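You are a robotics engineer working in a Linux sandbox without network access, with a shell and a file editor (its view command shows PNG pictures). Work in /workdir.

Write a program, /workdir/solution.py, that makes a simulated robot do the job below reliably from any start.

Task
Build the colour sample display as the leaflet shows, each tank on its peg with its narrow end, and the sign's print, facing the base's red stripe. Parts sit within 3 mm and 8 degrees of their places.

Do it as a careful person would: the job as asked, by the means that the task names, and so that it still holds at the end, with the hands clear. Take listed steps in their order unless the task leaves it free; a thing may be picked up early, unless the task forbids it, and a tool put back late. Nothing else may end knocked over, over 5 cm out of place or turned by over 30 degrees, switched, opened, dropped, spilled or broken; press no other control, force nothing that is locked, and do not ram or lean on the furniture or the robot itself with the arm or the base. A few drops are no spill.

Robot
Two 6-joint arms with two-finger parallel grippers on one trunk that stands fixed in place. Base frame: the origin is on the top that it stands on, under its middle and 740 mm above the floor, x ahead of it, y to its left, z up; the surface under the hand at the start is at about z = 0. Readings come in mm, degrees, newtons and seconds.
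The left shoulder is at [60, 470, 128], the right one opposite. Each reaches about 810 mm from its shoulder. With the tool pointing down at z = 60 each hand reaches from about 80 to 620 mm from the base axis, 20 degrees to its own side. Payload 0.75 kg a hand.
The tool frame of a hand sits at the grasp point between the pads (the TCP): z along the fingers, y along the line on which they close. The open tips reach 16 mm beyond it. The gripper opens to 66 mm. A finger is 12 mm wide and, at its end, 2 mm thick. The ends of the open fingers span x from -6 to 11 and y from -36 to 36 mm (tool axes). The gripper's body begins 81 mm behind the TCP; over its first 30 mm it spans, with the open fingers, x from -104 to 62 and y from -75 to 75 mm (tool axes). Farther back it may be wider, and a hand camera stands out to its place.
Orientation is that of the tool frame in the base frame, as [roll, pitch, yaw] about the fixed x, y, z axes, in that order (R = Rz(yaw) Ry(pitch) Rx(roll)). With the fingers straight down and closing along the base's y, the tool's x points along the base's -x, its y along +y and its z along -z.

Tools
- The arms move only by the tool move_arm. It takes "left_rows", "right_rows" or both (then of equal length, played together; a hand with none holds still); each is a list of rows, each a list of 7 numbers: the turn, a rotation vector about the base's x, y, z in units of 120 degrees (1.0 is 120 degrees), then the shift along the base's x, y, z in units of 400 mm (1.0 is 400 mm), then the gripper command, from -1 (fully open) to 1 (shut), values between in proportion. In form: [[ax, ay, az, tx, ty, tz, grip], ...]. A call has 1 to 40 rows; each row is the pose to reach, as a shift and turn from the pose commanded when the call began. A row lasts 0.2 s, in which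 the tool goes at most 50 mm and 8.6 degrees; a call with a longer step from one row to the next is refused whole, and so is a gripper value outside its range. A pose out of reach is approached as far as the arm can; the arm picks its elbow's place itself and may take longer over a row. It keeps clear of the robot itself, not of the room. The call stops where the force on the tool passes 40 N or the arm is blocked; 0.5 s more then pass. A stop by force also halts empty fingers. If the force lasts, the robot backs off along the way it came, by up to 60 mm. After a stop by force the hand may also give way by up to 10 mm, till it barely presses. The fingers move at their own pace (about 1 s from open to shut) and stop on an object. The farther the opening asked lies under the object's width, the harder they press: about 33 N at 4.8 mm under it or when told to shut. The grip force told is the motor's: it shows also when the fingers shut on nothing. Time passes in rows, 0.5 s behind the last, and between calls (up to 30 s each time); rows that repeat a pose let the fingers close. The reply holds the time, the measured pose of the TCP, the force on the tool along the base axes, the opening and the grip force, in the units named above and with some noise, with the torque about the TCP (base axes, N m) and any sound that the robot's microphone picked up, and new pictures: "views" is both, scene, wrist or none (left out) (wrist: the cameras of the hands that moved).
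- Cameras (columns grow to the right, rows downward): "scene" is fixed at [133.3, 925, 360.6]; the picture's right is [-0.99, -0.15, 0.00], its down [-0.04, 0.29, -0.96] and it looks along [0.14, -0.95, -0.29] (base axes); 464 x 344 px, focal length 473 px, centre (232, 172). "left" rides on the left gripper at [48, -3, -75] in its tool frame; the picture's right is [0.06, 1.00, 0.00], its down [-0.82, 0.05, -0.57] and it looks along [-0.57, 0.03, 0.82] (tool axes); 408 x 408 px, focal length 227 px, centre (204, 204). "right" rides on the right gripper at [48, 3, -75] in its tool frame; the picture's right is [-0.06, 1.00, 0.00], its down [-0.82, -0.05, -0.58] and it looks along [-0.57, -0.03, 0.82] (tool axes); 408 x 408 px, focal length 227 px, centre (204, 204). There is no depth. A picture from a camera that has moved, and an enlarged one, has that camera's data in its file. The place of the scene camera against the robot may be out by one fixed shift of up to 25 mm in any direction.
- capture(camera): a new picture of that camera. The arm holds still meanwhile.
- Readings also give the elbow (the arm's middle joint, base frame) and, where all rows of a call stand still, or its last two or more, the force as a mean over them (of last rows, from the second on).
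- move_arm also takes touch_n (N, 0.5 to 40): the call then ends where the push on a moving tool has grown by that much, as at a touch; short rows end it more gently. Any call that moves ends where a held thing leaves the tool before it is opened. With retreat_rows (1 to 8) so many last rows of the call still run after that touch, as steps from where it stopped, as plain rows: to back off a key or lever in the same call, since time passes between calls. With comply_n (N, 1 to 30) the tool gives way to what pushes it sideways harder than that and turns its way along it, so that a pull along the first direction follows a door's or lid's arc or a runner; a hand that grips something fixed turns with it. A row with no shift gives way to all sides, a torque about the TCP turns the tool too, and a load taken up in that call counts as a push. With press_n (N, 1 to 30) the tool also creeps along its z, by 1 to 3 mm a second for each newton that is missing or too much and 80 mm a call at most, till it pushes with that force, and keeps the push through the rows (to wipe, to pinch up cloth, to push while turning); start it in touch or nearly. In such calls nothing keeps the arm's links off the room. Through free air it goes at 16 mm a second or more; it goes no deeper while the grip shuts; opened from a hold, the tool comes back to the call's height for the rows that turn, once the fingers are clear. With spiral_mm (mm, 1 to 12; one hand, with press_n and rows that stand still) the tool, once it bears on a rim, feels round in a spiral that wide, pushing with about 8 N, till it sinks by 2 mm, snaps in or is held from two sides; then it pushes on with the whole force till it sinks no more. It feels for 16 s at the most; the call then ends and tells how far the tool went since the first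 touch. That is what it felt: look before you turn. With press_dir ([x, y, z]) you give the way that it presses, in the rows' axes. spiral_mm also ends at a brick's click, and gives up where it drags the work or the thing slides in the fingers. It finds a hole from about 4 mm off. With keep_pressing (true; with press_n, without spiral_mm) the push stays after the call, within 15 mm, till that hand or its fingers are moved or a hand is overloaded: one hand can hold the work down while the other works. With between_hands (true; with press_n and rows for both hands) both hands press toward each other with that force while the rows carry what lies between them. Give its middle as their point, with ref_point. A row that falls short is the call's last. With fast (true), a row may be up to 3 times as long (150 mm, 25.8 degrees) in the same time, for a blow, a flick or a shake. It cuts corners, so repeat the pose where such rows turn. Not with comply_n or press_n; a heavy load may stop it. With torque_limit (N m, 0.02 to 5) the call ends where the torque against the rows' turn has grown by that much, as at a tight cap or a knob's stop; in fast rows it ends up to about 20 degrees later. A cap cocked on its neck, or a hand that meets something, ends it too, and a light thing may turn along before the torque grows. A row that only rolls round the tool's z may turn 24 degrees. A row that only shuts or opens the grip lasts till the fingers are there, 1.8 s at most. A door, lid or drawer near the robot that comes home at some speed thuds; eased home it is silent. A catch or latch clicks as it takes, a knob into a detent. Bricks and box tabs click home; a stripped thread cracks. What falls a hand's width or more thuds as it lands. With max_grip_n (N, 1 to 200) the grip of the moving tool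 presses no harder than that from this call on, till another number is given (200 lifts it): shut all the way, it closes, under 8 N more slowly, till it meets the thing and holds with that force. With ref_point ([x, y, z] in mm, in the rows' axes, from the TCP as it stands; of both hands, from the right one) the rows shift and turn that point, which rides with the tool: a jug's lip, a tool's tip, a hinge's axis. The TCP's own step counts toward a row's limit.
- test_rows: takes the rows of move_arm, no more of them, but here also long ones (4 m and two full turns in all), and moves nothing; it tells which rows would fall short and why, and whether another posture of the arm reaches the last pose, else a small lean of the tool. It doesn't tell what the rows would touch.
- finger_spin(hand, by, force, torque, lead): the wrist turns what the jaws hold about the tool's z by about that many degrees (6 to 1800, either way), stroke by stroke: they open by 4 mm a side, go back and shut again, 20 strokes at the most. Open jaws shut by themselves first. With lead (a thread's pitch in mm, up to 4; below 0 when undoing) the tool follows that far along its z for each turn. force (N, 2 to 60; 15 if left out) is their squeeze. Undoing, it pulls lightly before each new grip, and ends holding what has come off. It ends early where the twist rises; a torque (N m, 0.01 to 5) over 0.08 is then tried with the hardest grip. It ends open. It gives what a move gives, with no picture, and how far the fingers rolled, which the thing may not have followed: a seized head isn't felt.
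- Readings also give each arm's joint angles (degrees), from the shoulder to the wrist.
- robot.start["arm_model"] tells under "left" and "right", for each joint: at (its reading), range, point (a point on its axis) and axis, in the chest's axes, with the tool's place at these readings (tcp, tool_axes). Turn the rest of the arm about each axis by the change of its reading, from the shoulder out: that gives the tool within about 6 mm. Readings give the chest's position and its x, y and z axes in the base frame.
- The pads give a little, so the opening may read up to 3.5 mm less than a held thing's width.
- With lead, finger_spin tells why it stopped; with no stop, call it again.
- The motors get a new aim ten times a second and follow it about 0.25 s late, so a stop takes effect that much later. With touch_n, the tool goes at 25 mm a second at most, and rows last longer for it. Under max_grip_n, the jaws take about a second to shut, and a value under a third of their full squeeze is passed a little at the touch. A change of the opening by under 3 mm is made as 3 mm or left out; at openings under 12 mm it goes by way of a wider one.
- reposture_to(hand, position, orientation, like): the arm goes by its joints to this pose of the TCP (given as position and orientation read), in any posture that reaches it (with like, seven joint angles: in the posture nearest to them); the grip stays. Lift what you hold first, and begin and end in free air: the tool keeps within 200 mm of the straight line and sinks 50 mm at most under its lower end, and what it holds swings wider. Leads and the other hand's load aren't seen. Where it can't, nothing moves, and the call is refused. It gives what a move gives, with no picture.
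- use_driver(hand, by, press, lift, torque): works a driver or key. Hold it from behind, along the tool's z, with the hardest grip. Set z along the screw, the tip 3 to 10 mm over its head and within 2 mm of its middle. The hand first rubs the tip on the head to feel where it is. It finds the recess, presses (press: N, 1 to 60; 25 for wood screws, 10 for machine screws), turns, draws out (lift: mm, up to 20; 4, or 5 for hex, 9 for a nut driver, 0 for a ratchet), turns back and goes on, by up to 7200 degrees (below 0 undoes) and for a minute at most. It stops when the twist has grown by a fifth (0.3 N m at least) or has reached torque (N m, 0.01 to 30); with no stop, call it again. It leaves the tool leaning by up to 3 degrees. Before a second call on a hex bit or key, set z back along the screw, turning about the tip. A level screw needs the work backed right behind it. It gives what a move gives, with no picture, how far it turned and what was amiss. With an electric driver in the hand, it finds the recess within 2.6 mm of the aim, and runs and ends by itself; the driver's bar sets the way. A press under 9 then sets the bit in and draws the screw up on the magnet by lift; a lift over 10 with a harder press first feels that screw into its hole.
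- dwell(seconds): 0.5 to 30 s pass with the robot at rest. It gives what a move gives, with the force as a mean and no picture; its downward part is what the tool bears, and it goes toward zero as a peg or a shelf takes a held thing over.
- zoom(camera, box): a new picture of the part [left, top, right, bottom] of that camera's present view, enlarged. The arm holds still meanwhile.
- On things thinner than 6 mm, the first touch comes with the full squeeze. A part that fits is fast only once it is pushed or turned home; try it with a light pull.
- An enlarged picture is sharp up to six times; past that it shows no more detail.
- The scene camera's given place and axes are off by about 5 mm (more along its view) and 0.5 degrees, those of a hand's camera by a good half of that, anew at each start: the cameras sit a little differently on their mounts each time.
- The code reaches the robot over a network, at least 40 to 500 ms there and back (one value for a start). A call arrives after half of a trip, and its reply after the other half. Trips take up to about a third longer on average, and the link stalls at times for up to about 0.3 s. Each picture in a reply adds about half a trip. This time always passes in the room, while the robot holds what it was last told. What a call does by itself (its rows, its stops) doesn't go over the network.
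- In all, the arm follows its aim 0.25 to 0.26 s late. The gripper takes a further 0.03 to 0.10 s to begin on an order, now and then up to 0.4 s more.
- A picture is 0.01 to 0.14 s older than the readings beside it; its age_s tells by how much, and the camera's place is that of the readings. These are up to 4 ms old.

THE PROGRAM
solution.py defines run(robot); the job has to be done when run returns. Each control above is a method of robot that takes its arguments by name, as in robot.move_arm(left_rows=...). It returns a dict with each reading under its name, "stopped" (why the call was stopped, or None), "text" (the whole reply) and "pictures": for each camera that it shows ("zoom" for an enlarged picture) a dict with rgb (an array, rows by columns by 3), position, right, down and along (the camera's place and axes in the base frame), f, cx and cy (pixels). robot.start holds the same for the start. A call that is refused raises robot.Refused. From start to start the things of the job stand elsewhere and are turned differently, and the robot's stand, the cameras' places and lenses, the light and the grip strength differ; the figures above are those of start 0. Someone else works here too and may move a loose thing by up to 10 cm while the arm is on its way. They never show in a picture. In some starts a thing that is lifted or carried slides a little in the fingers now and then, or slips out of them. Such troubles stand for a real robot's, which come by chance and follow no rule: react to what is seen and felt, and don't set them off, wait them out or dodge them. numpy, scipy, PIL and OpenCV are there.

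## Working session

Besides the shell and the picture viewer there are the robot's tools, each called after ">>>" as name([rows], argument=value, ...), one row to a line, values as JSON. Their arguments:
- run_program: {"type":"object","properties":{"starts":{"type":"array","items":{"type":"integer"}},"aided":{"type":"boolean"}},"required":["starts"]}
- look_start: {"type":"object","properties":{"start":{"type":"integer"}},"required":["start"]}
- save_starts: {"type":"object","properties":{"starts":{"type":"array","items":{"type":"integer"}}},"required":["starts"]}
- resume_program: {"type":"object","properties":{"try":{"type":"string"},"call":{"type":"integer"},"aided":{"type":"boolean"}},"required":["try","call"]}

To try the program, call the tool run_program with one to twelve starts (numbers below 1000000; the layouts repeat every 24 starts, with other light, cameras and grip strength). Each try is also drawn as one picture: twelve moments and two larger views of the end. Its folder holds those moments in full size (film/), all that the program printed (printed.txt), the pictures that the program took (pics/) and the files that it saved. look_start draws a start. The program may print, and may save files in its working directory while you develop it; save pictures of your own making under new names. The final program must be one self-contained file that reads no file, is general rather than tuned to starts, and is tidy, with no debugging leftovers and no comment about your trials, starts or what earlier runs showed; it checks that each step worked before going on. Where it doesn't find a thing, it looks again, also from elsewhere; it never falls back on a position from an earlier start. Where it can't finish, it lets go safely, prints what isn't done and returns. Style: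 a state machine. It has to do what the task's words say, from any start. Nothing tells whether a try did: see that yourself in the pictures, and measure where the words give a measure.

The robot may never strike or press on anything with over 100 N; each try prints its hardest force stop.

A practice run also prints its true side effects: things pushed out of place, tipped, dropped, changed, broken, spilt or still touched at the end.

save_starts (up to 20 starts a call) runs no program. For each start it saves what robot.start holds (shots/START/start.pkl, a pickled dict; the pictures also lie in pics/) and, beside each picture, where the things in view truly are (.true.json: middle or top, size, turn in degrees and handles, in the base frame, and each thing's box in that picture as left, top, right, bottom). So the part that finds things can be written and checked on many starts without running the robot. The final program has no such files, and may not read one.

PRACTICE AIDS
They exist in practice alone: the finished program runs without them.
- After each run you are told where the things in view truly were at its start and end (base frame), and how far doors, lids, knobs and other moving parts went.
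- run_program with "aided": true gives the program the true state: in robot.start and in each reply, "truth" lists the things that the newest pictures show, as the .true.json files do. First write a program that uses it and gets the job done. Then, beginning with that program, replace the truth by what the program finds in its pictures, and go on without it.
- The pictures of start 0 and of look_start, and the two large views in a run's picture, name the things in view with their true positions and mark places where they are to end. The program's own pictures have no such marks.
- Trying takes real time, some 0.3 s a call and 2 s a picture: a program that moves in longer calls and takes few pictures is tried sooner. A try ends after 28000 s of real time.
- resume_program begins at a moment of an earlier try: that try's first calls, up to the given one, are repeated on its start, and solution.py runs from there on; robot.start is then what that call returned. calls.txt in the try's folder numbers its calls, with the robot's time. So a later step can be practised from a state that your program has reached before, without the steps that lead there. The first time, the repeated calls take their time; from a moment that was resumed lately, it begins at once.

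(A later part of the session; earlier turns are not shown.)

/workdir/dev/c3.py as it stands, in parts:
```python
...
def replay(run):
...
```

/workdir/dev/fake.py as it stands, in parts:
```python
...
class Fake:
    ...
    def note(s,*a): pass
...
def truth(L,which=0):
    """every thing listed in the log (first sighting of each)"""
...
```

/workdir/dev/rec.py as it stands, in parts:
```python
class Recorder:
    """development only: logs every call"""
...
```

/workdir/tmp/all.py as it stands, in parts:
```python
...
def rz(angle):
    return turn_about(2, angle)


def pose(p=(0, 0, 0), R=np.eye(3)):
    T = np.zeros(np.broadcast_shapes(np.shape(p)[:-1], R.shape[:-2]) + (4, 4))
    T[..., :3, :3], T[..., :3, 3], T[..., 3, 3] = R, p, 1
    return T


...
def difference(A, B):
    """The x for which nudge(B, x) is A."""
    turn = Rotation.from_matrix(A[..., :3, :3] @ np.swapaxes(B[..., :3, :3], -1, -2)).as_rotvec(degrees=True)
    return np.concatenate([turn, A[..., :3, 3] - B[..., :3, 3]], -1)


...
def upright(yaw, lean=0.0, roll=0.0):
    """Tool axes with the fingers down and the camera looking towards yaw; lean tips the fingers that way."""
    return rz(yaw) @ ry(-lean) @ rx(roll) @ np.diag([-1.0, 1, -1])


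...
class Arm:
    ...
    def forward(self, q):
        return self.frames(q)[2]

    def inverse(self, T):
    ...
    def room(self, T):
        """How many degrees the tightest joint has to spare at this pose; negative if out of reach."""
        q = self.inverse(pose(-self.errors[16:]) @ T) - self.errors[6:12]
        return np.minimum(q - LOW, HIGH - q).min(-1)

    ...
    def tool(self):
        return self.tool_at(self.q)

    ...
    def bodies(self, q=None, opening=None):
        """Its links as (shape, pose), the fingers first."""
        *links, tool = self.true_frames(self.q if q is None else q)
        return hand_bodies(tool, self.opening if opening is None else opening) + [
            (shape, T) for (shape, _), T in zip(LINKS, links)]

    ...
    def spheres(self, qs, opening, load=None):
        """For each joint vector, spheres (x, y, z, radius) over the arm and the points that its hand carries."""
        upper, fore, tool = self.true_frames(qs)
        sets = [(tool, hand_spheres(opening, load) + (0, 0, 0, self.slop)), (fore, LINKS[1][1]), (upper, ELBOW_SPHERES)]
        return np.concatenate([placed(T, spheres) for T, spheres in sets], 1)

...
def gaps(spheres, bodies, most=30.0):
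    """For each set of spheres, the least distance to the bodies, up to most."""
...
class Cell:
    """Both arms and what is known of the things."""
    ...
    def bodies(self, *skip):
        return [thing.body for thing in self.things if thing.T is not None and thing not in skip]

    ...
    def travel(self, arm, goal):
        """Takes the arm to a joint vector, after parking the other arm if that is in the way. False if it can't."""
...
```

```bash
cd /workdir && cat src/e_find.py src/f_cell.py
```

```text
# ----------------------------------------------------------------------------------------------
# Finding things by their colour. Hues are log(red/green) and log(blue/green), relative to the table's wood.
# ----------------------------------------------------------------------------------------------
HUES = {'wood': (0.02, -0.03), 'grey': (-0.15, 0.27), 'blue': (-0.40, 0.80), 'purple': (0.25, 0.85),
        'red': (0.85, 0.33), 'orange': (0.52, -0.38), 'yellow': (0.05, -0.85), 'green': (-0.78, -0.17),
        'teal': (-0.90, 0.32)}
SHADES = {'black': (-9, -0.35), 'white': (-0.3, 9), 'pale': (-0.6, 9)}


def tones(rgb):
    logs = np.log(cv2.GaussianBlur(rgb.astype(np.float32), (0, 0), 1) + 8)
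    return np.dstack([logs[..., 0] - logs[..., 1], logs[..., 2] - logs[..., 1], logs.mean(2)])


def wood_tone(views):
    """How the table looks to the camera that took these views."""
    pixels = np.vstack([tones(view.rgb)[::3, ::3][view.blind[::3, ::3] == 0] for view in views])
    wood = np.median(pixels[abs(pixels[:, 0] - pixels[:, 1] - 0.55) < 0.33], axis=0)
    for _ in range(3):
        wood = np.median(pixels[np.linalg.norm(pixels[:, :2] - wood[:2], axis=1) < 0.12], axis=0)
    return wood


def coloured(view, colour):
    """The view's pixels of that colour."""
    if view.hues is None:
        tone = tones(view.rgb) - view.arm.wood
        hues = np.array(list(HUES.values()), np.float32)
        view.hues = (tone[..., :2] @ hues.T - (hues ** 2).sum(1) / 2).argmax(2).astype(np.uint8)
        view.shade = tone[..., 2]
    if colour == 'printed':
        return ~coloured(view, 'wood')
    if colour in SHADES:
        return coloured(view, 'grey') & (view.shade > SHADES[colour][0]) & (view.shade < SHADES[colour][1])
    return view.hues == list(HUES).index(colour)


def lying(shape, *turns):
    """The poses in which the shape, so turned, rests on the table with its middle over the origin."""
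    return [pose(-R @ shape.middle * (1, 1, 0) - (shape.corners @ R[2]).min() * Z, R) for R in turns]


def probes(shape, section, step):
    """Points on the shape and just round it, in the plane of its broadest section."""
    steps = np.arange(-70, 71) * step
    points = apply(section, grid(steps, steps, [0]))
    solid = (shape.distances(points) < 0).reshape(len(steps), -1).astype(np.uint8)
    order = np.random.default_rng(0).permutation(len(points))
    inward, outward = (cv2.distanceTransform(mask, cv2.DIST_L2, 3).ravel()[order] for mask in (solid, 1 - solid))
    points = points[order]
    return (np.vstack([points[inward > 3.5][:15], points[(inward > 1.5) & (inward < 3.5)][:25]]),
            points[(outward > 2) & (outward < 4.5)][:40])


class Kind:
    """How a shape is found: its probes, the poses in which it may rest, and how far off a find may be."""

    def __init__(self, shape, inside_and_around, rests, turn, shift):
        self.shape, (self.inside, self.around), self.rests = shape, inside_and_around, np.array(rests)
        self.turn, self.shift = turn, shift

    def spread(self, T):
        level = pose(apply(T, self.shape.middle), rz(yaw_of(T)) if tilt_of(T) < 45 else np.eye(3))
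        return play(T, self.turn, self.shift, level)


def hunt(views, kind, colour, things, area, rng):
    """Poses within the area at which the kind covers pixels of the colour and no more, as (contrast, pose)."""
    rests, maps = kind.rests, []
    for view in views:
        mine = coloured(view, colour)
        hidden = view.mask([solid for thing in things for solid in thing.solids()])
        alike = view.mask([solid for thing in things for solid in thing.solids(colour)])
        unknown = (view.blind | cv2.dilate(alike, np.ones((5, 5), np.uint8)) | hidden & ~mine) > 0
        mine = cv2.morphologyEx((mine & ~unknown).astype(np.uint8), cv2.MORPH_OPEN, np.ones((2, 2), np.uint8))
        pixels = np.argwhere(mine)[:, ::-1]
        spots, rays = view.on_plane(pixels, 20), unit(view.rays(pixels))
        rays = rays[((spots[:, :2] > area[0]) & (spots[:, :2] < area[1])).all(1) & (rays[:, 2] < -0.5)]
        if len(rays) > 12:
            layers = cv2.GaussianBlur(np.dstack([mine, ~unknown]).astype(np.float32), (0, 0), 1.2)
            layers[[0, -1]] = layers[:, [0, -1]] = 0
            maps.append((view, layers, np.c_[np.broadcast_to(view.eye, rays.shape), rays]))
    if not maps:
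        return []
    seeds = np.vstack([seeds for _, _, seeds in maps])

    def poses(guesses):
        return pose(guesses[:, :3] * (1, 1, 0), rz(guesses[:, 2])) @ rests[guesses[:, 3].astype(int)]

    def contrast(guesses):
        points = apply(poses(guesses), np.vstack([kind.inside, kind.around])).astype(np.float32)
        sums = 0
        for view, layers, _ in maps:
            local = (points - view.eye.astype(np.float32)) @ view.T[:3, :3].astype(np.float32)
            scale = np.float32(view.f) / np.maximum(local[..., 2], 1)
            u, v = (local[..., k] * scale + np.float32(view.centre[k]) for k in range(2))
            sums = sums + cv2.remap(layers, u, v, cv2.INTER_LINEAR)
        inside, around = (part.mean(1) for part in np.split(sums, [len(kind.inside)], 1))
        return inside[:, 0] / (inside[:, 1] + 0.25) - around[:, 0] / (around[:, 1] + 0.05)

    def leaders(guesses, count, apart):
        guesses = guesses[((guesses[:, :2] > area[0]) & (guesses[:, :2] < area[1])).all(1)]
        if not len(guesses):
            return guesses
        guesses, chosen = guesses[np.argsort(-contrast(guesses))], []
        while len(guesses) and len(chosen) < count:
            chosen.append(guesses[0])
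            gap = guesses - guesses[0]
            turn = abs((gap[:, 2] + 180) % 360 - 180)
            guesses = guesses[(np.hypot(gap[:, 0], gap[:, 1]) > apart) | (turn > 40) | (gap[:, 3] != 0)]
        return np.array(chosen)

    count, size = 4000, norm(kind.shape.box[0] - kind.shape.middle)
    guesses = np.c_[np.zeros((count, 2)), rng.uniform(-180, 180, count), rng.integers(len(rests), size=count)]
    points = np.einsum('nij,nj->ni', poses(guesses)[:, :3], np.c_[rng.choice(kind.inside, count), np.ones(count)])
    eyes, rays = np.split(rng.choice(seeds, count), 2, 1)
    guesses[:, :2] = (eyes + rays * (points - eyes)[:, 2:] / rays[:, 2:] - points)[:, :2]
    for step in np.geomspace(0.3, 0.02, 7):
        guesses = leaders(guesses, 12, 0.4 * size)
        jitter = rng.standard_normal((len(guesses), 50, 4)) * [step * size, step * size, step * 60, 0]
        guesses = np.vstack([guesses, (guesses[:, None] + jitter * rng.random((50, 1))).reshape(-1, 4)])
    guesses = leaders(guesses, 6, 0.4 * size)
    return list(zip(contrast(guesses), poses(guesses))) if len(guesses) else []


def on_leaflet(xs, ups):
    return apply(pose((0, 1, 2), rx(55)), grid(xs, ups, [0]))


STRIPE = rectangle(0, -78.6, 0.5, 129, 6)
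STOCK = joined(list(zip((PANEL, PANEL, SIGN), IN_RACK)))
KINDS = {kind.shape: kind for kind in (
    Kind(BASE, probes(BASE, pose(-5 * Z), 3), [pose(BASE_TOP * Z)], (0.2, 0.2, 3), (6, 6, 0.7)),
    Kind(LEAFLET, (on_leaflet((-198, -180, -90, 0, 90, 180, 198), (12, 35, 80, 150)), np.vstack([
        on_leaflet((-226, 226), (0, 15, 30, 50, 75)), grid(range(-200, 201, 40), [-13], [0])])),
        [pose((0, -95, 0))], (0.5, 0.2, 4), (12, 9, 1.5)),
    Kind(STOCK, [apply(IN_RACK[2], points) for points in probes(SIGN, pose(R=rx(90)), 2.5)], [pose(RACK_TOP * Z)],
         (0.5, 0.5, 2), (6, 6, 1)),
    Kind(SHELF, probes(SHELF, pose(-3 * Z), 2.5),
         [pose(6 * Z), pose(22 * Z), pose(15 * Z, ry(5)), pose(20 * Z, rx(17))], (7, 3, 2), (5, 4, 4)),
    Kind(PANEL, probes(PANEL, pose(R=ry(90)), 2), lying(PANEL, ry(90), ry(-90)), (6, 6, 4), (5, 5, 6)),
    Kind(SIGN, probes(SIGN, pose(R=rx(90)), 2), lying(SIGN, rx(90), rx(-90)), (6, 6, 3), (5, 5, 6)),
    Kind(TANK, probes(TANK, pose(11 * Z), 1.6), [np.eye(4)], (0.5, 0.5, 10), (3, 3, 1)))}


# ----------------------------------------------------------------------------------------------
# The work cell: what stands where, getting about in it, and looking at it
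# ----------------------------------------------------------------------------------------------
MARGIN, FLOOR_MARGIN = 16.0, 45.0
UNSEEN_TABLE = solid_shape(grid((-60, 800), (-700, 900), (0, 110)))
UNSEEN_LEAFLET = solid_shape(np.vstack([grid((460, 800), (-270, 320), [0]), grid((645, 800), (-270, 320), [270])]))
WALLS = solid_shape(grid((0, 200), (-200, 2000), (0, 900)), grid((-2000, 200), (-200, 0), (0, 900)))
CLUTTER = solid_shape(grid((150, 900), (0, 600), (0, 80)))
NEAREST_CORNER = np.array([735.0, -580, 0])


class Thing:
    """Something on the table. T is None while its place is unknown."""

    def __init__(self, name, shape, colour):
        self.name, self.shape, self.colour = name, shape, colour
        self.T = self.holder = None
        self.seated = False

    @property
    def body(self):
        return self.shape, self.T if self.holder is None else self.holder.tool @ inv(self.holder.grasp)

    def solids(self, colour=None):
        """Its solids; given a colour, only those that may show it."""
        shape, T = self.body
        greys = {colour, self.colour}
        if colour is None or 'printed' in greys or colour == self.colour or 'pale' in greys and greys <= set(SHADES):
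            return [apply(T, solid) for solid in shape.solids]
        return [apply(T, STRIPE)] * (shape is BASE and colour == 'red')


class Cell:
    """Both arms and what is known of the things."""

    def __init__(self, robot):
        self.robot = robot
        self.arms = self.left, self.right = Arm(robot, 'left'), Arm(robot, 'right')
        self.left.other, self.right.other = self.right, self.left
        self.base, self.rack = Thing('base', BASE, 'black'), Thing('rack', RACK, 'wood')
        self.leaflet, self.sign = Thing('leaflet', LEAFLET, 'printed'), Thing('sign', SIGN, 'teal')
        self.panels = [Thing('side panel', PANEL, 'pale') for _ in range(2)]
        self.shelves = [Thing('shelf', SHELF, 'white') for _ in range(2)]
        self.tanks = [Thing(colour + ' tank', TANK, colour) for colour in UPPER_ROW + LOWER_ROW]
        self.parts = self.panels + self.shelves + self.tanks + [self.sign]
        self.things = [self.base, self.rack, self.leaflet] + self.parts
        self.corner = NEAREST_CORNER
        self.rng = np.random.default_rng(0)

    def bodies(self, *skip):
        return [thing.body for thing in self.things if thing.T is not None and thing not in skip]

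    def obstacles(self, *skip):
        """The things, the room, and whatever may be where nothing has been located yet."""
        fixed = [FIXTURES] + [UNSEEN_TABLE] * (self.rack.T is None) + [UNSEEN_LEAFLET] * (self.leaflet.T is None)
        bodies = self.bodies(*skip) + [(shape, np.eye(4)) for shape in fixed] + [(WALLS, pose(self.corner))]
        return bodies if self.rack.T is None else bodies + [(CLUTTER, pose((self.rack.T[1, 3] + 92) * Y))]

    def clearance(self, arm, qs, opening=None, alone=False):
        """For each joint vector, the room round the arm and its load. MARGIN is enough to travel."""
        load = None if arm.part is None else apply(inv(arm.grasp), arm.part.shape.skin)
        spheres = arm.spheres(qs, arm.opening if opening is None else opening, load)
        room = np.minimum(gaps(spheres, self.obstacles(arm.part)), heights(spheres) * MARGIN / FLOOR_MARGIN)
        return room if alone else np.minimum(room, gaps(spheres, arm.other.bodies(), 60.0) / 2)

    # Getting about
    def passable(self, arm, a, b, ends):
        """Whether the straight way between two joint vectors is clear. Next to the route's ends, less room will do."""
        qs = np.linspace(a, b, int((abs(b - a) * LEVERS).sum() / 18) + 2)
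        corners = apply(arm.forward(qs), HAND_REACH)
        need = MARGIN
        for q, room in ends:
            away = np.linalg.norm(corners - apply(arm.forward(q), HAND_REACH), axis=2).max(1)
            need = np.minimum(need, room - 1.5 + 0.15 * away)
        return all((self.clearance(arm, qs[k::4]) >= need[k::4]).all() for k in (2, 0, 1, 3) if k < len(qs))

    def route(self, arm, goal):
        """Joint vectors that lead to the goal through free air, or None."""
        def hoisted(q, angle):
            return np.clip(q + angle * np.array([0, -1, 0, 0, 1, 0]), LOW + 2, HIGH - 2) if angle else q

        def ways():
            for angle in (0, 5, 10, 18, 30, 45):
                yield [hoisted(start, angle), hoisted(goal, angle)]
                high = min(start[1], goal[1]) - angle
                yield [hoisted(start, start[1] - high), hoisted(goal, goal[1] - high)]
            for _ in range(60):
                first, last = (hoisted(q, self.rng.choice([0, 6, 12, 20, 35])) for q in (start, goal))
                via = first + (last - first) * self.rng.random(6) + self.rng.normal(0, 14, 6) - 15 * np.eye(6)[1]
                yield [first, np.clip(via, LOW + 2, HIGH - 2), last]

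        def passable(a, b):
            key = a.tobytes() + b.tobytes()
            if key not in known:
                known[key] = self.passable(arm, a, b, ends)
            return known[key]

        start, known = arm.q, {}
        ends = list(zip((start, goal), self.clearance(arm, np.array([start, goal]))))
        for vias in ways():
            way = [start, *vias, goal]
            if all(passable(a, b) for a, b in zip(way, way[1:])):
                k = 1
                while k < len(way) - 1:
                    if passable(way[k - 1], way[k + 1]):
                        del way[k]
                    else:
                        k += 1
                return way[1:]
        return None

    def travel(self, arm, goal):
        """Takes the arm to a joint vector, after parking the other arm if that is in the way. False if it can't."""
        if abs(goal - arm.q).max() < 1:
            return True
        crowded = gaps(arm.spheres(goal[None], MAX_OPENING), arm.other.bodies(), 60.0)[0] < 2 * MARGIN
        way = None if crowded and arm.other.part is None else self.route(arm, goal)
        if way is None and arm.other.part is None and abs(arm.other.q - PARKED).max() > 5:
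            for q in self.route(arm.other, PARKED) or []:
                arm.other.follow(q[None])
            way = self.route(arm, goal)
        for q in way or []:
            arm.follow(q[None])
        return way is not None

    # Looking
    def look(self, arm, points=None):
        """A view from the arm's camera, enlarged round the points if any are given."""
        box = None if points is None else arm.box_round(points)
        if box is None:
            picture = self.robot.capture(camera=arm.name)['pictures'][arm.name]
        else:
            picture = self.robot.zoom(camera=arm.name, box=box)['pictures']['zoom']
        arm.q = arm.inverse(camera_pose(picture) @ inv(arm.nominal_mount))
        return View(arm, picture)

    def viewpoints(self, arm, targets, distances, count):
        """Free joint vectors from which the camera has one of the target points before it, at such a distance."""
        size = 3000
        yaw, lean, roll = (self.rng.uniform(*limits, size) for limits in ((-180, 180), (-40, 65), (-35, 35)))
        R = upright(yaw, lean, roll)
        sight = R @ unit(np.array([-0.15, 0, 1]))
        eyes = self.rng.choice(targets, size) - sight * self.rng.uniform(*distances, (size, 1))
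        tools = pose(eyes - R @ arm.mount[:3, 3], R)
        tools = tools[arm.room(tools) > 7][:3 * count]
        if not len(tools):
            return []
        qs = arm.joints_for(tools)
        qs = qs[np.argsort(effort(qs - arm.q) * self.rng.random(len(qs)))][:2 * count]
        return qs[self.clearance(arm, qs, alone=arm.other.part is None) >= MARGIN][:count]

    def look_from_best(self, arm, qs, worth, points=None):
        """Looks from the viewpoint whose camera is worth most, given the way there. None if none can be reached."""
        values = np.array([worth(Camera(arm, q)) / (1 + effort(q - arm.q) / 25) for q in qs])
        for k in np.argsort(-values)[:4]:
            if values[k] > 0 and self.travel(arm, qs[k]):
                return self.look(arm, points)
        return None


def effort(turns):
    """Roughly the seconds that such turns of the joints take."""
    return np.linalg.norm(turns * [1.2, 1.3, 1.1, 1, 1, 1], axis=-1) / 40


LEVERS = np.array([9.0, 10, 7, 4, 4, 2.5])
HAND_REACH = np.array([(-120, 0, 60), (120, 0, 60), (0, 78, -90), (0, -78, -90)])
```

```bash
cd /workdir && cat src/g_calibrate.py src/h_scout.py; for f in build c3 d1 fake lib x4 rec log ed; do echo "#### $f"; cat dev/$f.py; done
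```

```text
# ----------------------------------------------------------------------------------------------
# Calibration: the base, seen from many postures, shows how the cameras and joints differ from their readings
# ----------------------------------------------------------------------------------------------
BASE_SPREAD = np.array([0.1, 0.1, 30, 100, 100, 0.5])
SIGHTING_NOISE = np.diag([0.07] * 3 + [0.35] * 3) ** 2


class Calibration:
    """Estimates the errors of both arms and the base's pose; z holds them in units of their spreads."""

    def __init__(self, arms, base):
        self.arms, self.first_guess = arms, base
        self.z = np.zeros(2 * len(ERROR_SPREAD) + 6)
        self.covariance = np.eye(len(self.z))
        self.sightings = {arm: [] for arm in arms}

    def base(self, z=None):
        return nudge(self.first_guess, (self.z if z is None else z)[-6:] * BASE_SPREAD)

    def errors(self, arm, z):
        return z[:-6].reshape(2, -1)[self.arms.index(arm)] * ERROR_SPREAD

    def misses(self, z, arm, qs, seen):
        return difference(arm.camera_at(qs, self.errors(arm, z)) @ seen, self.base(z))

    def doubt(self, arm, qs):
        """For each joint vector, the covariance of where the base will appear."""
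        seen = inv(arm.camera_at(qs)) @ self.base()
        J = np.stack([100 * self.misses(self.z + 0.01 * e, arm, qs, seen) for e in np.eye(len(self.z))], -1)
        return J @ self.covariance @ np.swapaxes(J, 1, 2) + SIGHTING_NOISE

    def add(self, view, fit):
        """Takes in one sighting of the base. A sighting that the others contradict is thrown out."""
        weight = np.linalg.cholesky(np.linalg.inv(fit.covariance + SIGHTING_NOISE)).T
        mine = self.sightings[view.arm]
        mine.append((view.q, inv(view.T) @ fit.T, weight))
        self.solve()
        faults = np.linalg.norm(self.faults(self.z, view.arm), axis=1)
        if faults.max() > 12:
            del mine[faults.argmax()]
            self.solve()

    def faults(self, z, arm):
        qs, seen, weights = map(np.array, zip(*self.sightings[arm]))
        return np.einsum('nij,nj->ni', weights, self.misses(z, arm, qs, seen))

    def solve(self):
        def residuals(z):
            return np.concatenate([self.faults(z, arm).ravel() for arm in self.arms if self.sightings[arm]] + [z])

        solution = least_squares(residuals, self.z, loss='soft_l1', f_scale=2.5, ftol=1e-4, max_nfev=20)
        self.z, self.covariance = solution.x, np.linalg.inv(solution.jac.T @ solution.jac)
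        for arm in self.arms:
            arm.errors = self.errors(arm, self.z)
            arm.slop = UNCALIBRATED_SLOP * max(1 - len(self.sightings[arm]) / 4, 0)


# ----------------------------------------------------------------------------------------------
# Scouting: surveying the table, and finding and measuring the things on it
# ----------------------------------------------------------------------------------------------
SPOTS = grid(np.arange(0, 760, 30), np.arange(-630, 470, 30), [15])
HALF_TURN = pose(R=rz(180))


class Scout:
    def __init__(self, cell):
        self.cell = cell
        self.views = []

    def explore(self, arm, worth):
        """Looks over the spots that are worth most, and marks down those that were seen."""
        def seen(camera):
            ways = SPOTS - camera.eye
            ranges = np.linalg.norm(ways, axis=1)
            return camera.sees(SPOTS, 10) * np.clip(2.4 * -ways[:, 2] / ranges - 1.1, 0, 1) * (ranges < 650)

        cell = self.cell
        near = worth * (np.linalg.norm(SPOTS - arm.shoulder, axis=1) < 720) + 1e-9
        targets = cell.rng.choice(SPOTS, 200, p=near / near.sum())
        qs = cell.viewpoints(arm, targets, (330, 520), 70)
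        view = cell.look_from_best(arm, qs, lambda camera: seen(camera) @ worth)
        if view is not None:
            worth *= 1 - 0.8 * seen(view) * unhidden(SPOTS + 15 * Z, view.eye, cell.bodies())
            self.views.append(view)
        return view

    def survey(self, arm, count):
        worth = np.clip(1 - arm.side * SPOTS[:, 1] / 120, 0, 1)
        views = [view for view in (self.explore(arm, worth) for _ in range(count)) if view is not None]
        arm.wood = wood_tone(views)
        return views

    def sight_base(self, view):
        """The base's fit in this one view, without any knowledge of its place; None if it doesn't show."""
        fits = []
        for contrast, T in hunt([view], KINDS[BASE], 'black', [], TABLE, self.cell.rng)[:2]:
            for guess in (T, T @ HALF_TURN):
                stripe = apply(guess, grid(range(-110, 111, 20), range(-95, -60, 4), [0]))
                if contrast > 0.3 and share_of(view, 'red', stripe) > 0.12:
                    fits.append(locate([view], BASE, guess, play(guess, (2.5, 2.5, 4), 9)))
        best = max(fits, key=lambda fit: fit.score, default=None)
        return best if best is not None and best.quality > 0.65 and best.found > 80 else None

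    def identify(self, thing, views, shape=None, area=TABLE):
        """Fits, best first, at the places where the views show the thing's colour in its shape."""
        shape, cell = shape or thing.shape, self.cell
        kind, fits = KINDS[shape], []
        others = [other for other in cell.things if other.T is not None and other is not thing]
        bodies = [other.body for other in others]
        finds = hunt(views, kind, thing.colour, others, area, cell.rng)
        for contrast, T in finds[:4]:
            if contrast > max(0.2, 0.6 * finds[0][0]):
                clearest = sorted(views, key=lambda view: -clarity(view, kind, T, bodies))[:3]
                for guess in (T, turned_round(shape, T))[:1 + (shape in (TANK, STOCK))]:
                    fits.append(locate(clearest, shape, guess, kind.spread(guess), bodies))
                    fits[-1].contrast=contrast
        return sorted(fits, key=lambda fit: -fit.quality)

    def calibrate(self, arm, calibration, count):
        cell = self.cell
        for _ in range(2 * count):
            if len(calibration.sightings[arm]) >= count:
                return True
            base = calibration.base()
            qs = cell.viewpoints(arm, base[None, :3, 3], (235, 380), 60)
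            doubts = dict(zip(map(bytes, qs), calibration.doubt(arm, qs)))

            def worth(camera):
                covariance = expected_covariance(camera, BASE, base, []) + SIGHTING_NOISE
                whole = camera.sees(apply(base, KINDS[BASE].inside)).mean()
                return whole * np.linalg.slogdet(np.eye(6) + np.linalg.solve(covariance, doubts[bytes(camera.q)]))[1]

            view = cell.look_from_best(arm, qs, worth)
            if view is None:
                continue
            self.views.append(view)
            spread = np.linalg.cholesky(calibration.doubt(arm, view.q[None])[0]).T
            fit = locate([view], BASE, base, 1.3 * spread)
            if fit.quality < 0.65:
                fit = self.sight_base(view)
            print(arm.name, None if fit is None else (round(fit.quality, 2), difference(fit.T, base)))
            if fit is not None:
                calibration.add(view, fit)
        return False


def turned_round(shape, T):
    """T with half a turn about the upright through the middle of what the shape shows in colour."""
    middle = pose(apply(T, KINDS[shape].inside.mean(0)))
    return middle @ HALF_TURN @ inv(middle) @ T


def clarity(camera, kind, T, bodies):
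    """How much of the shape the camera has in view, and how near and how squarely."""
    points = apply(T, kind.inside)
    way = camera.eye - points.mean(0)
    share = (camera.sees(points) & unhidden(points, camera.eye, bodies)).mean()
    return share ** 2 * way[2] / norm(way) ** 2


def share_of(view, colour, points):
    """The share of the points in view that have this colour."""
    u, v = view.project(points[view.sees(points)]).round().astype(int).T
    return coloured(view, colour)[v, u].sum() / (len(u) + 1)


def expected_covariance(camera, shape, T, others):
    """How well a picture from this camera would give the shape's pose."""
    points, normals = outline(camera, shape, T, others, 6)
    J = np.einsum('ni,nij->nj', normals, camera.jacobian(apply(T, points), T[:3, 3]))
    return np.linalg.inv(J.T @ J + 0.01 * np.eye(6))
#### build
import sys,glob
src=''.join(open(f).read() for f in sorted(glob.glob('/workdir/src/*.py')))
if len(sys.argv)>1:
    src+='\n\n'+open('/workdir/dev/rec.py').read()+'\n\n'+open(sys.argv[1]).read()
open('/workdir/solution.py','w').write(src)
#### c3
"""replays the calibration of logged runs and keeps the result"""
from fake import *
def replay(run):
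    s=int(run.split('_')[1]);L=log.read(run);f=Fake(s%24);f.start=dict(L[0][2]);f.start['pictures']={k:dict(p,rgb=p['rgb']) for k,p in f.start['pictures'].items()}
    c=Cell(f);sc=Scout(c);V=views_of(L,c)
    for a in c.arms: a.wood=wood_tone([v for v in V if v.arm is a][:6])
    cf=f'tmp/calz{run}.pkl'
    if not os.path.exists(cf):
        b=[t for t in truth(L) if 'base' in t['name']][0];cal=Calibration(c.arms,pose(np.add(b['centre'],[0,0,10]),rz(b['yaw'])));out=[]
        for a in c.arms:
            for v in [v for v in V if v.arm is a][6:]:
                v.T=a.camera_at(v.q);ft=locate([v],BASE,cal.base(),1.3*np.linalg.cholesky(cal.doubt(a,v.q[None])[0]).T);d=difference(ft.T,cal.base())
                out.append(f'{ft.quality:.2f}:{norm(d[:3]):.1f}/{norm(d[3:]):.1f}');cal.add(v,ft)
        print(run,' '.join(out),[len(x) for x in cal.sightings.values()],cal.base()[:3,3]-b['centre'],yaw_of(cal.base())-b['yaw'])
        pickle.dump((c.left.errors,c.right.errors,cal.base()),open(cf,'wb'))
    c.left.errors,c.right.errors,c.base.T=pickle.load(open(cf,'rb'))
    for a in c.arms: a.slop=0
    sc.views=views_of(L,c)
    return L,c,sc
if __name__=='__main__':
    for s in (12,14,15,16,20,23): replay(f'12_{s}')
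#### d1
from c3 import *
import lay
def nearest(tr,name,T,shape):
    P=apply(T,shape.middle);ts=[t for t in tr if name in t['name']]
    if not ts: return '?'
    t=min(ts,key=lambda t:norm(P-t['centre']));return f"{norm((P-t['centre'])[:2]):.0f}/{P[2]-t['centre'][2]:.0f}/{(yaw_of(T)-t['yaw']+180)%360-180:.0f}"
for s in map(int,sys.argv[1:]):
    L,c,sc=replay(f'12_{s}');V=[v for a in c.arms for v in [v for v in sc.views if v.arm is a][:6]];tr=truth(L);out=[]
    def go(th,name,**k):
        t=time.time();F=sc.identify(th,V,**k);sh=k.get('shape',th.shape)
        out.append(f'{name[:4]} '+' '.join(f"{f.contrast:.2f},{f.quality:.2f}:"+(nearest(tr,name,f.T@IN_RACK[2],SIGN) if sh is STOCK else nearest(tr,name,f.T,sh)) for f in F[:3])+f' {time.time()-t:.1f}s');return F[0].T if F else None
    T=go(c.sign,'sign',shape=STOCK);c.rack.T=T
    for th,P in zip(c.panels+[c.sign],IN_RACK): th.T=T@P
    for th in c.shelves: th.T=go(th,'pegged')
    c.leaflet.T=go(c.leaflet,'leaflet',area=np.array([(400,-300),(800,300)]));print(s,apply(c.leaflet.T,[0,95,0]),yaw_of(c.leaflet.T))
    for th in c.tanks: th.T=go(th,th.colour+' sample')
    print('\n'.join('   '+o for o in out))
#### fake
"""kinematic stand-in robot for offline checks"""
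from lib import *
class Fake:
    class Refused(Exception): pass
    def __init__(s,start=0):
        s.start=pickle.load(open(f'/workdir/shots/{start}/start.pkl','rb'));s.r={k:v for k,v in s.start.items()};s.calls=0;s.rows=0
        s.arms={n:Arm(s,n) for n in('left','right')};s.cmd={n:a.forward(a.aim) for n,a in s.arms.items()}
    def move_arm(s,**k):
        s.calls+=1
        for n,a in s.arms.items():
            if n+'_rows' in k:
                rows=np.array(k[n+'_rows']);s.rows+=len(rows);assert len(rows)<=40
                Ts=[s.cmd[n]]+[nudge(s.cmd[n],r[:6]*([120]*3+[400]*3)) for r in rows]
                for A,B in zip(Ts,Ts[1:]): d=difference(A,B);assert norm(d[:3])<8.6 and norm(d[3:])<50,d
                s.cmd[n]=Ts[-1];q=a.inverse(Ts[-1]);a.q=q+SAG*a.loads(q);T=a.forward(a.q)
                s.r[n+'_position']=T[:3,3];s.r[n+'_orientation']=Rotation.from_matrix(T[:3,:3]).as_euler('xyz',degrees=True);s.r[n+'_opening']=33*(1-rows[-1][6])
        return dict(s.r,stopped=None)
    def capture(s,camera):
        a=s.arms[camera];T=a.forward(a.q)@a.nominal_mount
        return {'pictures':{camera:dict(s.start['pictures'][camera],position=T[:3,3],right=T[:3,0],down=T[:3,1],along=T[:3,2])}}
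    def note(s,*a): pass
def mkview(c,p,name,opening=66,other_q=None,other_opening=66):
    a=c.left if name=='left' else c.right
    a.q=a.inverse(camT(p)@inv(a.nominal_mount));a.opening=opening
    if other_q is not None: a.other.q,a.other.opening=other_q,other_opening
    return View(a,p)
def truth(L,which=0):
    """every thing listed in the log (first sighting of each)"""
    out={}
    for n,k,r in L:
        tr=r.get('truth') or []
        for t in (tr['things'] if isinstance(tr,dict) else tr):
            key=t['name']+str(np.round(np.array(t['centre'])/8))
            out.setdefault(key,t)
    return list(out.values())
def views_of(L,c):
    V=[];p=None
    for n,k,r in L:
        if n in('capture','zoom'): p=list(r['pictures'].values())[0];tr=r.get('truth')
        if n=='note' and k[0]=='view':
            v=mkview(c,p,k[1],k[3],k[4],k[5]);v.truth=tr;v.file=p['file'];V.append(v)
    return V
#### lib
import sys,glob,os
sys.path[:0]=['/workdir/dev','/workdir/tmp']
exec(compile(''.join(open(f).read() for f in sorted(glob.glob('/workdir/src/*.py'))),'/workdir/tmp/all.py','exec'))
open('/workdir/tmp/all.py','w').write(''.join(open(f).read() for f in sorted(glob.glob('/workdir/src/*.py'))))
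import log,time,pickle,json
from mont import mont
np.set_printoptions(precision=2,suppress=True,linewidth=200)
def camT(p):
    u,_,v=np.linalg.svd(np.array([p['right'],p['down'],p['along']],float).T);return pose(p['position'],u@v)
def draw(view,bodies,k=1,others=(),sp=4):
    im=cv2.resize(view.rgb,None,fx=k,fy=k,interpolation=cv2.INTER_CUBIC)
    for i,(sh,T) in enumerate(bodies):
        P,n=outline(view,sh,T,[b for j,b in enumerate(bodies) if j!=i]+list(others),sp)
        if not len(P): continue
        uv=view.project(apply(T,P));o,w=view.edges_across(uv,n,2)
        for u,oo,ww in zip(uv,o,w):
            x,y=np.round((u+.5)*k-.5).astype(int);im[y:y+1+(k>1),x:x+1+(k>1)]=(0,255,0) if ww>.3 and abs(oo)<1.2 else (255,0,255)
    return im
#### x4
import time
np.set_printoptions(precision=2,suppress=True,linewidth=200)
def run(robot):
    robot=Recorder(robot);c=Cell(robot);s=Scout(c);look=c.look
    def noted(arm,points=None):
        v=look(arm,points);robot.note('view',arm.name,v.q,arm.opening,arm.other.q,arm.other.opening);return v
    c.look=noted;cal=None
    for arm in c.arms:
        c.travel(arm.other,PARKED) if arm is c.right else 0
        t=time.process_time();views=s.survey(arm,6);print('survey',time.process_time()-t)
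        if cal is None:
            fits=[(f.score,k,f) for k,f in enumerate(map(s.sight_base,views)) if f is not None];print([(round(a),k) for a,k,f in fits])
            if not fits: return
            _,k,f=max(fits);cal=Calibration(c.arms,pose(f.T[:3,3]*(1,1,0)+20*Z,rz(yaw_of(f.T))));cal.add(views[k],f)
        s.calibrate(arm,cal,9);print('cal',time.process_time()-t,arm.errors)
    robot.note('cal',c.left.errors,c.right.errors,cal.base(),c.left.wood,c.right.wood);print(cal.base()[:3,3],yaw_of(cal.base()))
#### rec
class Recorder:
    """development only: logs every call"""
    def __init__(s, robot):
        s._r = robot; s.start = robot.start; s.Refused = robot.Refused
        s._f = open('log.pkl', 'wb'); s._put('start', {}, robot.start)
    def _put(s, name, kw, r):
        import pickle, zlib
        d = dict(r)
        d['pictures'] = {c: {**{k: v for k, v in p.items() if k != 'rgb'}, 'crc': zlib.crc32(p['rgb'][::7, ::7].tobytes())} for c, p in r.get('pictures', {}).items()}
        pickle.dump((name, kw, d), s._f); s._f.flush()
    def note(s, *a):
        import pickle
        pickle.dump(('note', a, {}), s._f); s._f.flush()
    def __getattr__(s, name):
        def call(**kw):
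            r = getattr(s._r, name)(**kw); s._put(name, kw, r); return r
        return call
#### log
import pickle,glob,zlib,os,json,numpy as np
from PIL import Image
def rundir(run):
    a,_,b=str(run).partition('_');return glob.glob(f'/workdir/runs/{int(a):03d}_start{b or "*"}')[0]
class Pic(dict):
    def __missing__(s,k):
        if k=='rgb': return np.array(Image.open(s['file']).convert('RGB'))
        raise KeyError(k)
def read(run):
    d=rundir(run);L=[]
    with open(d+'/log.pkl','rb') as f:
        while True:
            try: L.append(pickle.load(f))
            except (EOFError,pickle.UnpicklingError): break
    c=d+'/crc.json'
    if os.path.exists(c): m={int(k):v for k,v in json.load(open(c)).items()}
    else:
        m={zlib.crc32(np.array(Image.open(f).convert('RGB'))[::7,::7].tobytes()):f for f in glob.glob(d+'/pics/*.png')}
        json.dump(m,open(c,'w'))
    for n,k,r in L:
        for cam,p in r.get('pictures',{}).items(): r['pictures'][cam]=Pic(p,file=m.get(p['crc']))
    return L
#### ed
def sub(p,a,b,n=1):
    p='/workdir/src/'+p if '/' not in p else p
    s=open(p).read();assert a in s,(p,a);open(p,'w').write(s.replace(a,b,n))
def between(p,a,b,new):
    p='/workdir/src/'+p if '/' not in p else p
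    s=open(p).read();i=s.index(a);j=len(s) if b is None else s.index(b,i);open(p,'w').write(s[:i]+new+s[j:])
```

```bash
cd /workdir && cat tmp/mont.py tmp/lay.py | head -60; ls runs | tr '\n' ' '; cat > dev/m1.py <<'E'
from c3 import *
s=int(sys.argv[1]);L,c,sc=replay(f'12_{s}')
V=[v for a in c.arms for v in [v for v in sc.views if v.arm is a][:6]]
im=np.vstack([np.hstack([v.rgb for v in V[k:k+4]]) for k in (0,4,8)])
cv2.imwrite('tmp/m1.png',im[...,::-1])
print([ (t['name'],np.round(t['centre'])) for t in truth(L)])
E
python3 dev/m1.py 12
```

```text
import sys,numpy as np,cv2,glob
from PIL import Image
def mont(files,out,cols=4,scale=1,rot=False):
    ims=[]
    for f in files:
        im=np.array(Image.open(f).convert('RGB')) if isinstance(f,str) else f
        if rot: im=im[::-1,::-1]
        im=cv2.resize(np.ascontiguousarray(im),None,fx=scale,fy=scale,interpolation=cv2.INTER_CUBIC if scale>=1 else cv2.INTER_AREA)
        if isinstance(f,str): cv2.putText(im,f.split('/')[-1][:-4],(4,14),0,0.45,(255,255,0),1)
        ims.append(im)
    h=max(i.shape[0] for i in ims);w=max(i.shape[1] for i in ims)
    while len(ims)%cols: ims.append(np.zeros((h,w,3),np.uint8))
    ims=[np.pad(i,((0,h-i.shape[0]),(0,w-i.shape[1]),(0,0))) for i in ims]
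    Image.fromarray(np.vstack([np.hstack(ims[r:r+cols]) for r in range(0,len(ims),cols)])).save(out)
if __name__=='__main__':
    run,sel=sys.argv[1],sys.argv[2]
    cols=int(sys.argv[3]) if len(sys.argv)>3 else 4
    sc=float(sys.argv[4]) if len(sys.argv)>4 else 1
    sys.path.insert(0,'/workdir/dev');from log import rundir;d=rundir(run)
    files=[]
    for s in sel.split(','):
        a,b=(s.split('-')+[s])[:2]
        for n in range(int(a),int(b)+1): files+=sorted(glob.glob(f'{d}/pics/{n:03d}_*.png'))
    mont(files,'/workdir/tmp/m.png',cols,sc,len(sys.argv)>5)
import json,collections
def things(s):
    out={}
    for c in ['scene','left','right']:
        for t in json.load(open(f'shots/{s}/pics/000_{c}.true.json'))['things']:
            out[(t['name'],tuple(t.get('centre',[0])))]=t
    return list(out.values())
if __name__=='__main__':
  names=collections.Counter()
  for s in range(40):
    for t in things(s): names[(t['name'],tuple(t['size']),tuple(k for k in t if k!='box'))]+=1
  for n in names.items(): print(n)
  for s in range(26):
    T=things(s)
    print('---',s)
    for nm in ['base','panel','sign','rack','pegged','rest','leaflet','tank']:
        print('  ',nm,' '.join(f"({t['centre'][0]:.0f},{t['centre'][1]:.0f},{t['centre'][2]:.0f} y{t['yaw']:.0f}"+(f" t{t['tilt']}" if t['tilt'] else '')+")" for t in T if nm in t['name']))
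002_start1 004_start0 005_start0 006_start0 006_start24 007_start0 008_start0 009_start0 010_start0 010_start1 010_start2 010_start3 010_start4 010_start5 011_start0 011_start1 011_start10 011_start11 011_start2 011_start3 011_start4 011_start5 011_start6 011_start7 011_start8 011_start9 012_start12 012_start13 012_start14 012_start15 012_start16 012_start17 012_start18 012_start19 012_start20 012_start21 012_start22 012_start23 [('black display base', array([253.,  -3.,  10.])), ('stepped side panel', array([326., 377.,  64.])), ('stepped side panel', array([325., 422.,  64.])), ('pegged shelf', array([296., 240.,  23.])), ('pegged shelf', array([ 462., -237.,   22.])), ('red sample tank', array([ 390., -475.,   13.])), ('orange sample tank', array([432., -46.,  13.])), ('yellow sample tank', array([ 672., -299.,   13.])), ('green sample tank', array([ 591., -430.,   13.])), ('blue sample tank', array([ 321., -353.,   13.])), ('purple sample tank', array([ 217., -309.,   13.])), ('black sample tank', array([ 209., -386.,   13.])), ('white sample tank', array([  94., -112.,   13.])), ('teal header sign', array([319., 332.,  40.])), ('shelf rest', array([296., 240.,   8.])), ('shelf rest', array([ 371., -223.,    8.])), ('pink vinyl roll', array([711., 373., 153.])), ('teal vinyl roll', array([711., 493., 153.])), ('teal vinyl stripe', array([402., 486.,  70.])), ('slotted rack', array([317., 377.,   9.])), ('liner block', array([459., 570.,  35.])), ('orange felt squeegee', array([279., 580.,   5.])), ('long black film piece', array([434., 643.,  70.])), ('short black film piece', array([380., 562.,  70.]))]
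```

View /workdir/tmp/m1.png

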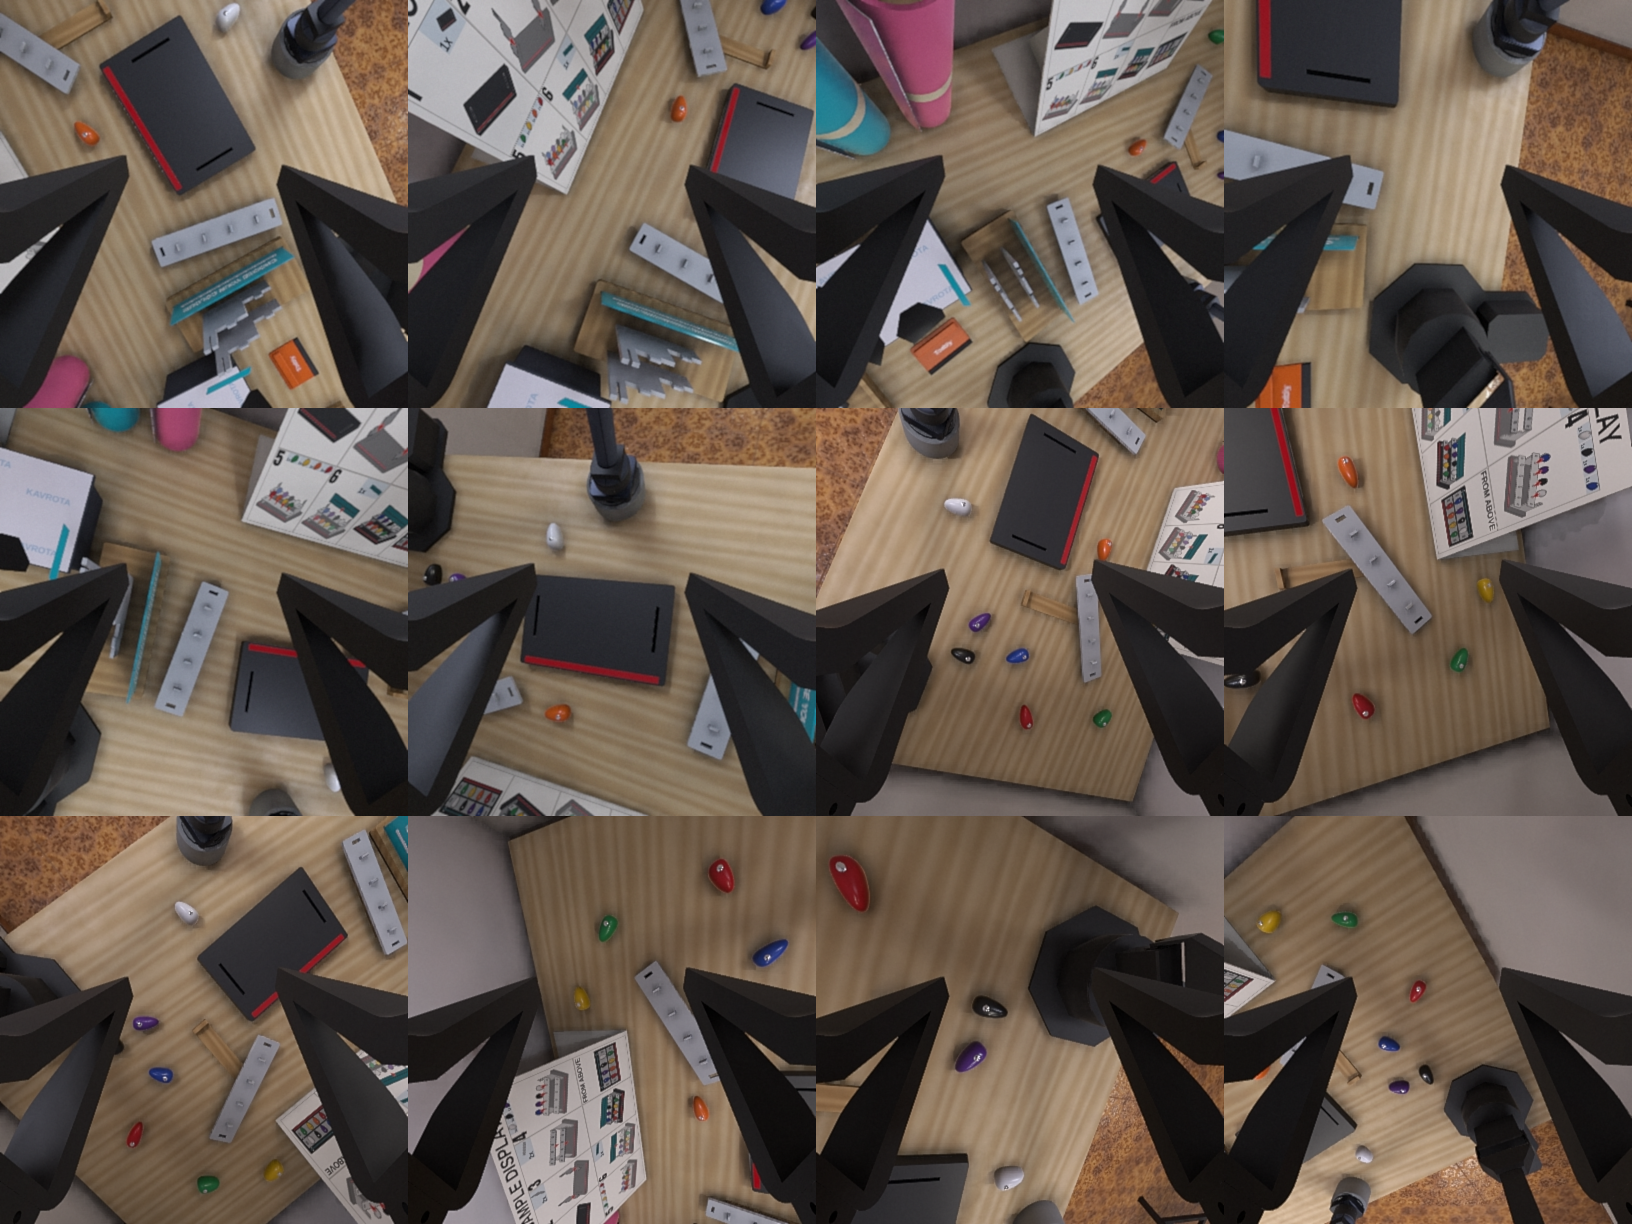

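```bash
cd /workdir && for d in runs/012_start*; do echo $d $(stat -c '%w' $d | cut -c12-19) $(ls -lt --time-style=full-iso $d/pics | tail -1 | awk '{print substr($7,1,8)}') $(stat -c '%y' $d/log.pkl | cut -c12-19) $(stat -c '%y' $d/film.png | cut -c12-19) $(tail -1 $d/calls.txt | cut -c1-60); done; nproc; cat dev/x3.py | head -40
```

```text
runs/012_start12 09:55:02 00:00:00 09:58:34 00:00:00 68 157.7 s capture
runs/012_start13 09:54:43 00:00:00 09:56:41 00:00:00 36 77.5 s move_arm
runs/012_start14 09:55:29 00:00:00 09:59:06 00:00:00 66 158.6 s capture
runs/012_start15 09:55:05 00:00:00 09:58:49 00:00:00 71 160.9 s capture
runs/012_start16 09:54:43 00:00:00 09:58:20 00:00:00 68 152.6 s capture
runs/012_start17 09:55:30 00:00:00 09:57:25 00:00:00 35 75.8 s move_arm
runs/012_start18 09:55:31 00:00:00 09:57:50 00:00:00 45 97.6 s move_arm
runs/012_start19 09:55:25 00:00:00 09:58:03 00:00:00 50 114.7 s move_arm
runs/012_start20 09:55:05 00:00:00 09:58:46 00:00:00 71 153.4 s capture
runs/012_start21 09:54:41 00:00:00 09:56:56 00:00:00 40 88.9 s move_arm
runs/012_start22 09:55:06 00:00:00 09:57:15 00:00:00 37 94.6 s move_arm
runs/012_start23 09:54:42 00:00:00 09:58:47 00:00:00 71 163.9 s capture
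2
import time,os
np.set_printoptions(precision=2,suppress=True,linewidth=200)
def step(a,T,F,rows,dead,turnw):
    x=difference(T,a.tool)
    J=np.array([difference(a.forward(a.q+d*.01),a.forward(a.q))/.01 for d in np.eye(6)]).T
    w=np.r_[[turnw]*3,1,1,.5]
    free=np.ones(6,bool)
    for _ in range(3):
        dq=np.zeros(6)
        if free.any():
            A=J[:,free]*w[:,None];dq[free]=np.linalg.solve(A.T@A+.3*np.eye(free.sum()),A.T@(w*x))
        free&=~((dq*a.slack<0)&(abs(dq)*np.linalg.norm(J*w[:,None],axis=0)<dead))
    dq*=free
    d=dq+np.sign(dq)*np.maximum(F-a.slack*np.sign(dq),0)
    q=a.q;a.send([a.aim+d*(k+1)/rows for k in range(rows)])
    a.slack=np.clip(a.slack+d-(a.q-q),-F*1.2,F*1.2)
def run(robot):
    robot=Recorder(robot);t=time.time();v=int(os.getcwd().split('start')[-1])
    rng=np.random.default_rng(v)
    a=Arm(robot,'right');F=np.array([.17,.42,.4,.05,.08,.15])
    rows,dead,turnw,Fk,st=[(1,.5,1.5,1,2),(3,.5,1.5,1,2),(2,.0,4,1,2),(2,.8,.8,1,2),(2,.5,1.5,.5,2),(2,.5,1.5,1,3.5)][v%6];out=[]
    for n in range(14):
        while True:
            G=pose([rng.uniform(200,420),rng.uniform(-250,-60),rng.uniform(170,200)],upright(rng.uniform(-180,180),rng.uniform(-15,15)))
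            if a.room(G)>8 and a.room(shifted(G,[0,0,50]))>8: break
        a.follow([a.joints_for(shifted(G,[0,0,45]))]);q=a.q;a.go(shifted(G,[0,0,12]),speed=.4)
        a.slack=F*Fk*np.clip((a.q-q)/.3,-1,1)
        G=shifted(G,np.r_[rng.normal(0,1,2),0]);tr=[]
        for k in range(14):
            e=difference(a.tool,G);tr.append(e[3:])
            lat=norm(e[3:5])
            if e[5]<1.2 and lat<.7: break
            h=max(e[5]-max(st,e[5]*.4),0 if lat<1 else 2) if e[5]>1.2 else e[5]-.3
            step(a,shifted(G,[0,0,h]),F*Fk,rows,dead,turnw)
        step(a,shifted(G,[0,0,-3.5]),F*Fk,rows,dead,turnw);e2=difference(a.tool,G)
        robot.note('trace',tr,e2)
        out.append((k,lat,norm(e[:3]),norm(e2[3:5]),e2[5]))
    out=np.array(out);print(v,'calls',out[:,0].mean(),out[:,0].max(),'rot',out[:,2].mean().round(2),'after',np.sort(out[:,3]),'z',out[:,4].std().round(2),round(time.time()-t))
```

```bash
cd /workdir && cat > dev/x5.py <<'E'
def run(robot):
    robot=Recorder(robot);c=Cell(robot);L,R=c.arms;rng=np.random.default_rng(1)
    A=pose((330,40,330),upright(-90,45));B=pose((330,-200,360),upright(90,45))
    c.travel(R,R.inverse(B));c.travel(L,L.inverse(A))
    L.slop=R.slop=0
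    robot.note('state',L.q,L.aim,R.q,R.aim)
    n=0
    while n<350:
        Rm=upright(90+rng.normal(0,35),rng.uniform(-10,100),rng.normal(0,15))@rz(rng.uniform(-180,180))
        T=pose(L.tool[:3,3]+rng.normal(0,1,3)*(40,50,40)+(0,-50,0),Rm)
        if R.room(T)<8: continue
        q=R.inverse(T);g=gaps(R.spheres(q[None],66),L.bodies(),100.)[0]
        if g>80 or g<0: continue
        n+=1
        P=T@pose(-100*Z)
        if R.room(P)<2: continue
        rows=[[*map(float,difference(K,R.forward(R.aim))/([120]*3+[400]*3)),-1.] for K in (P,T)]
        try: r=robot.test_rows(right_rows=rows)['text']
        except robot.Refused as e: r='REF'+str(e)
        robot.note('probe',T,q,g,r)
E
python3 dev/build.py dev/x5.py
```

```text
(no output)
```

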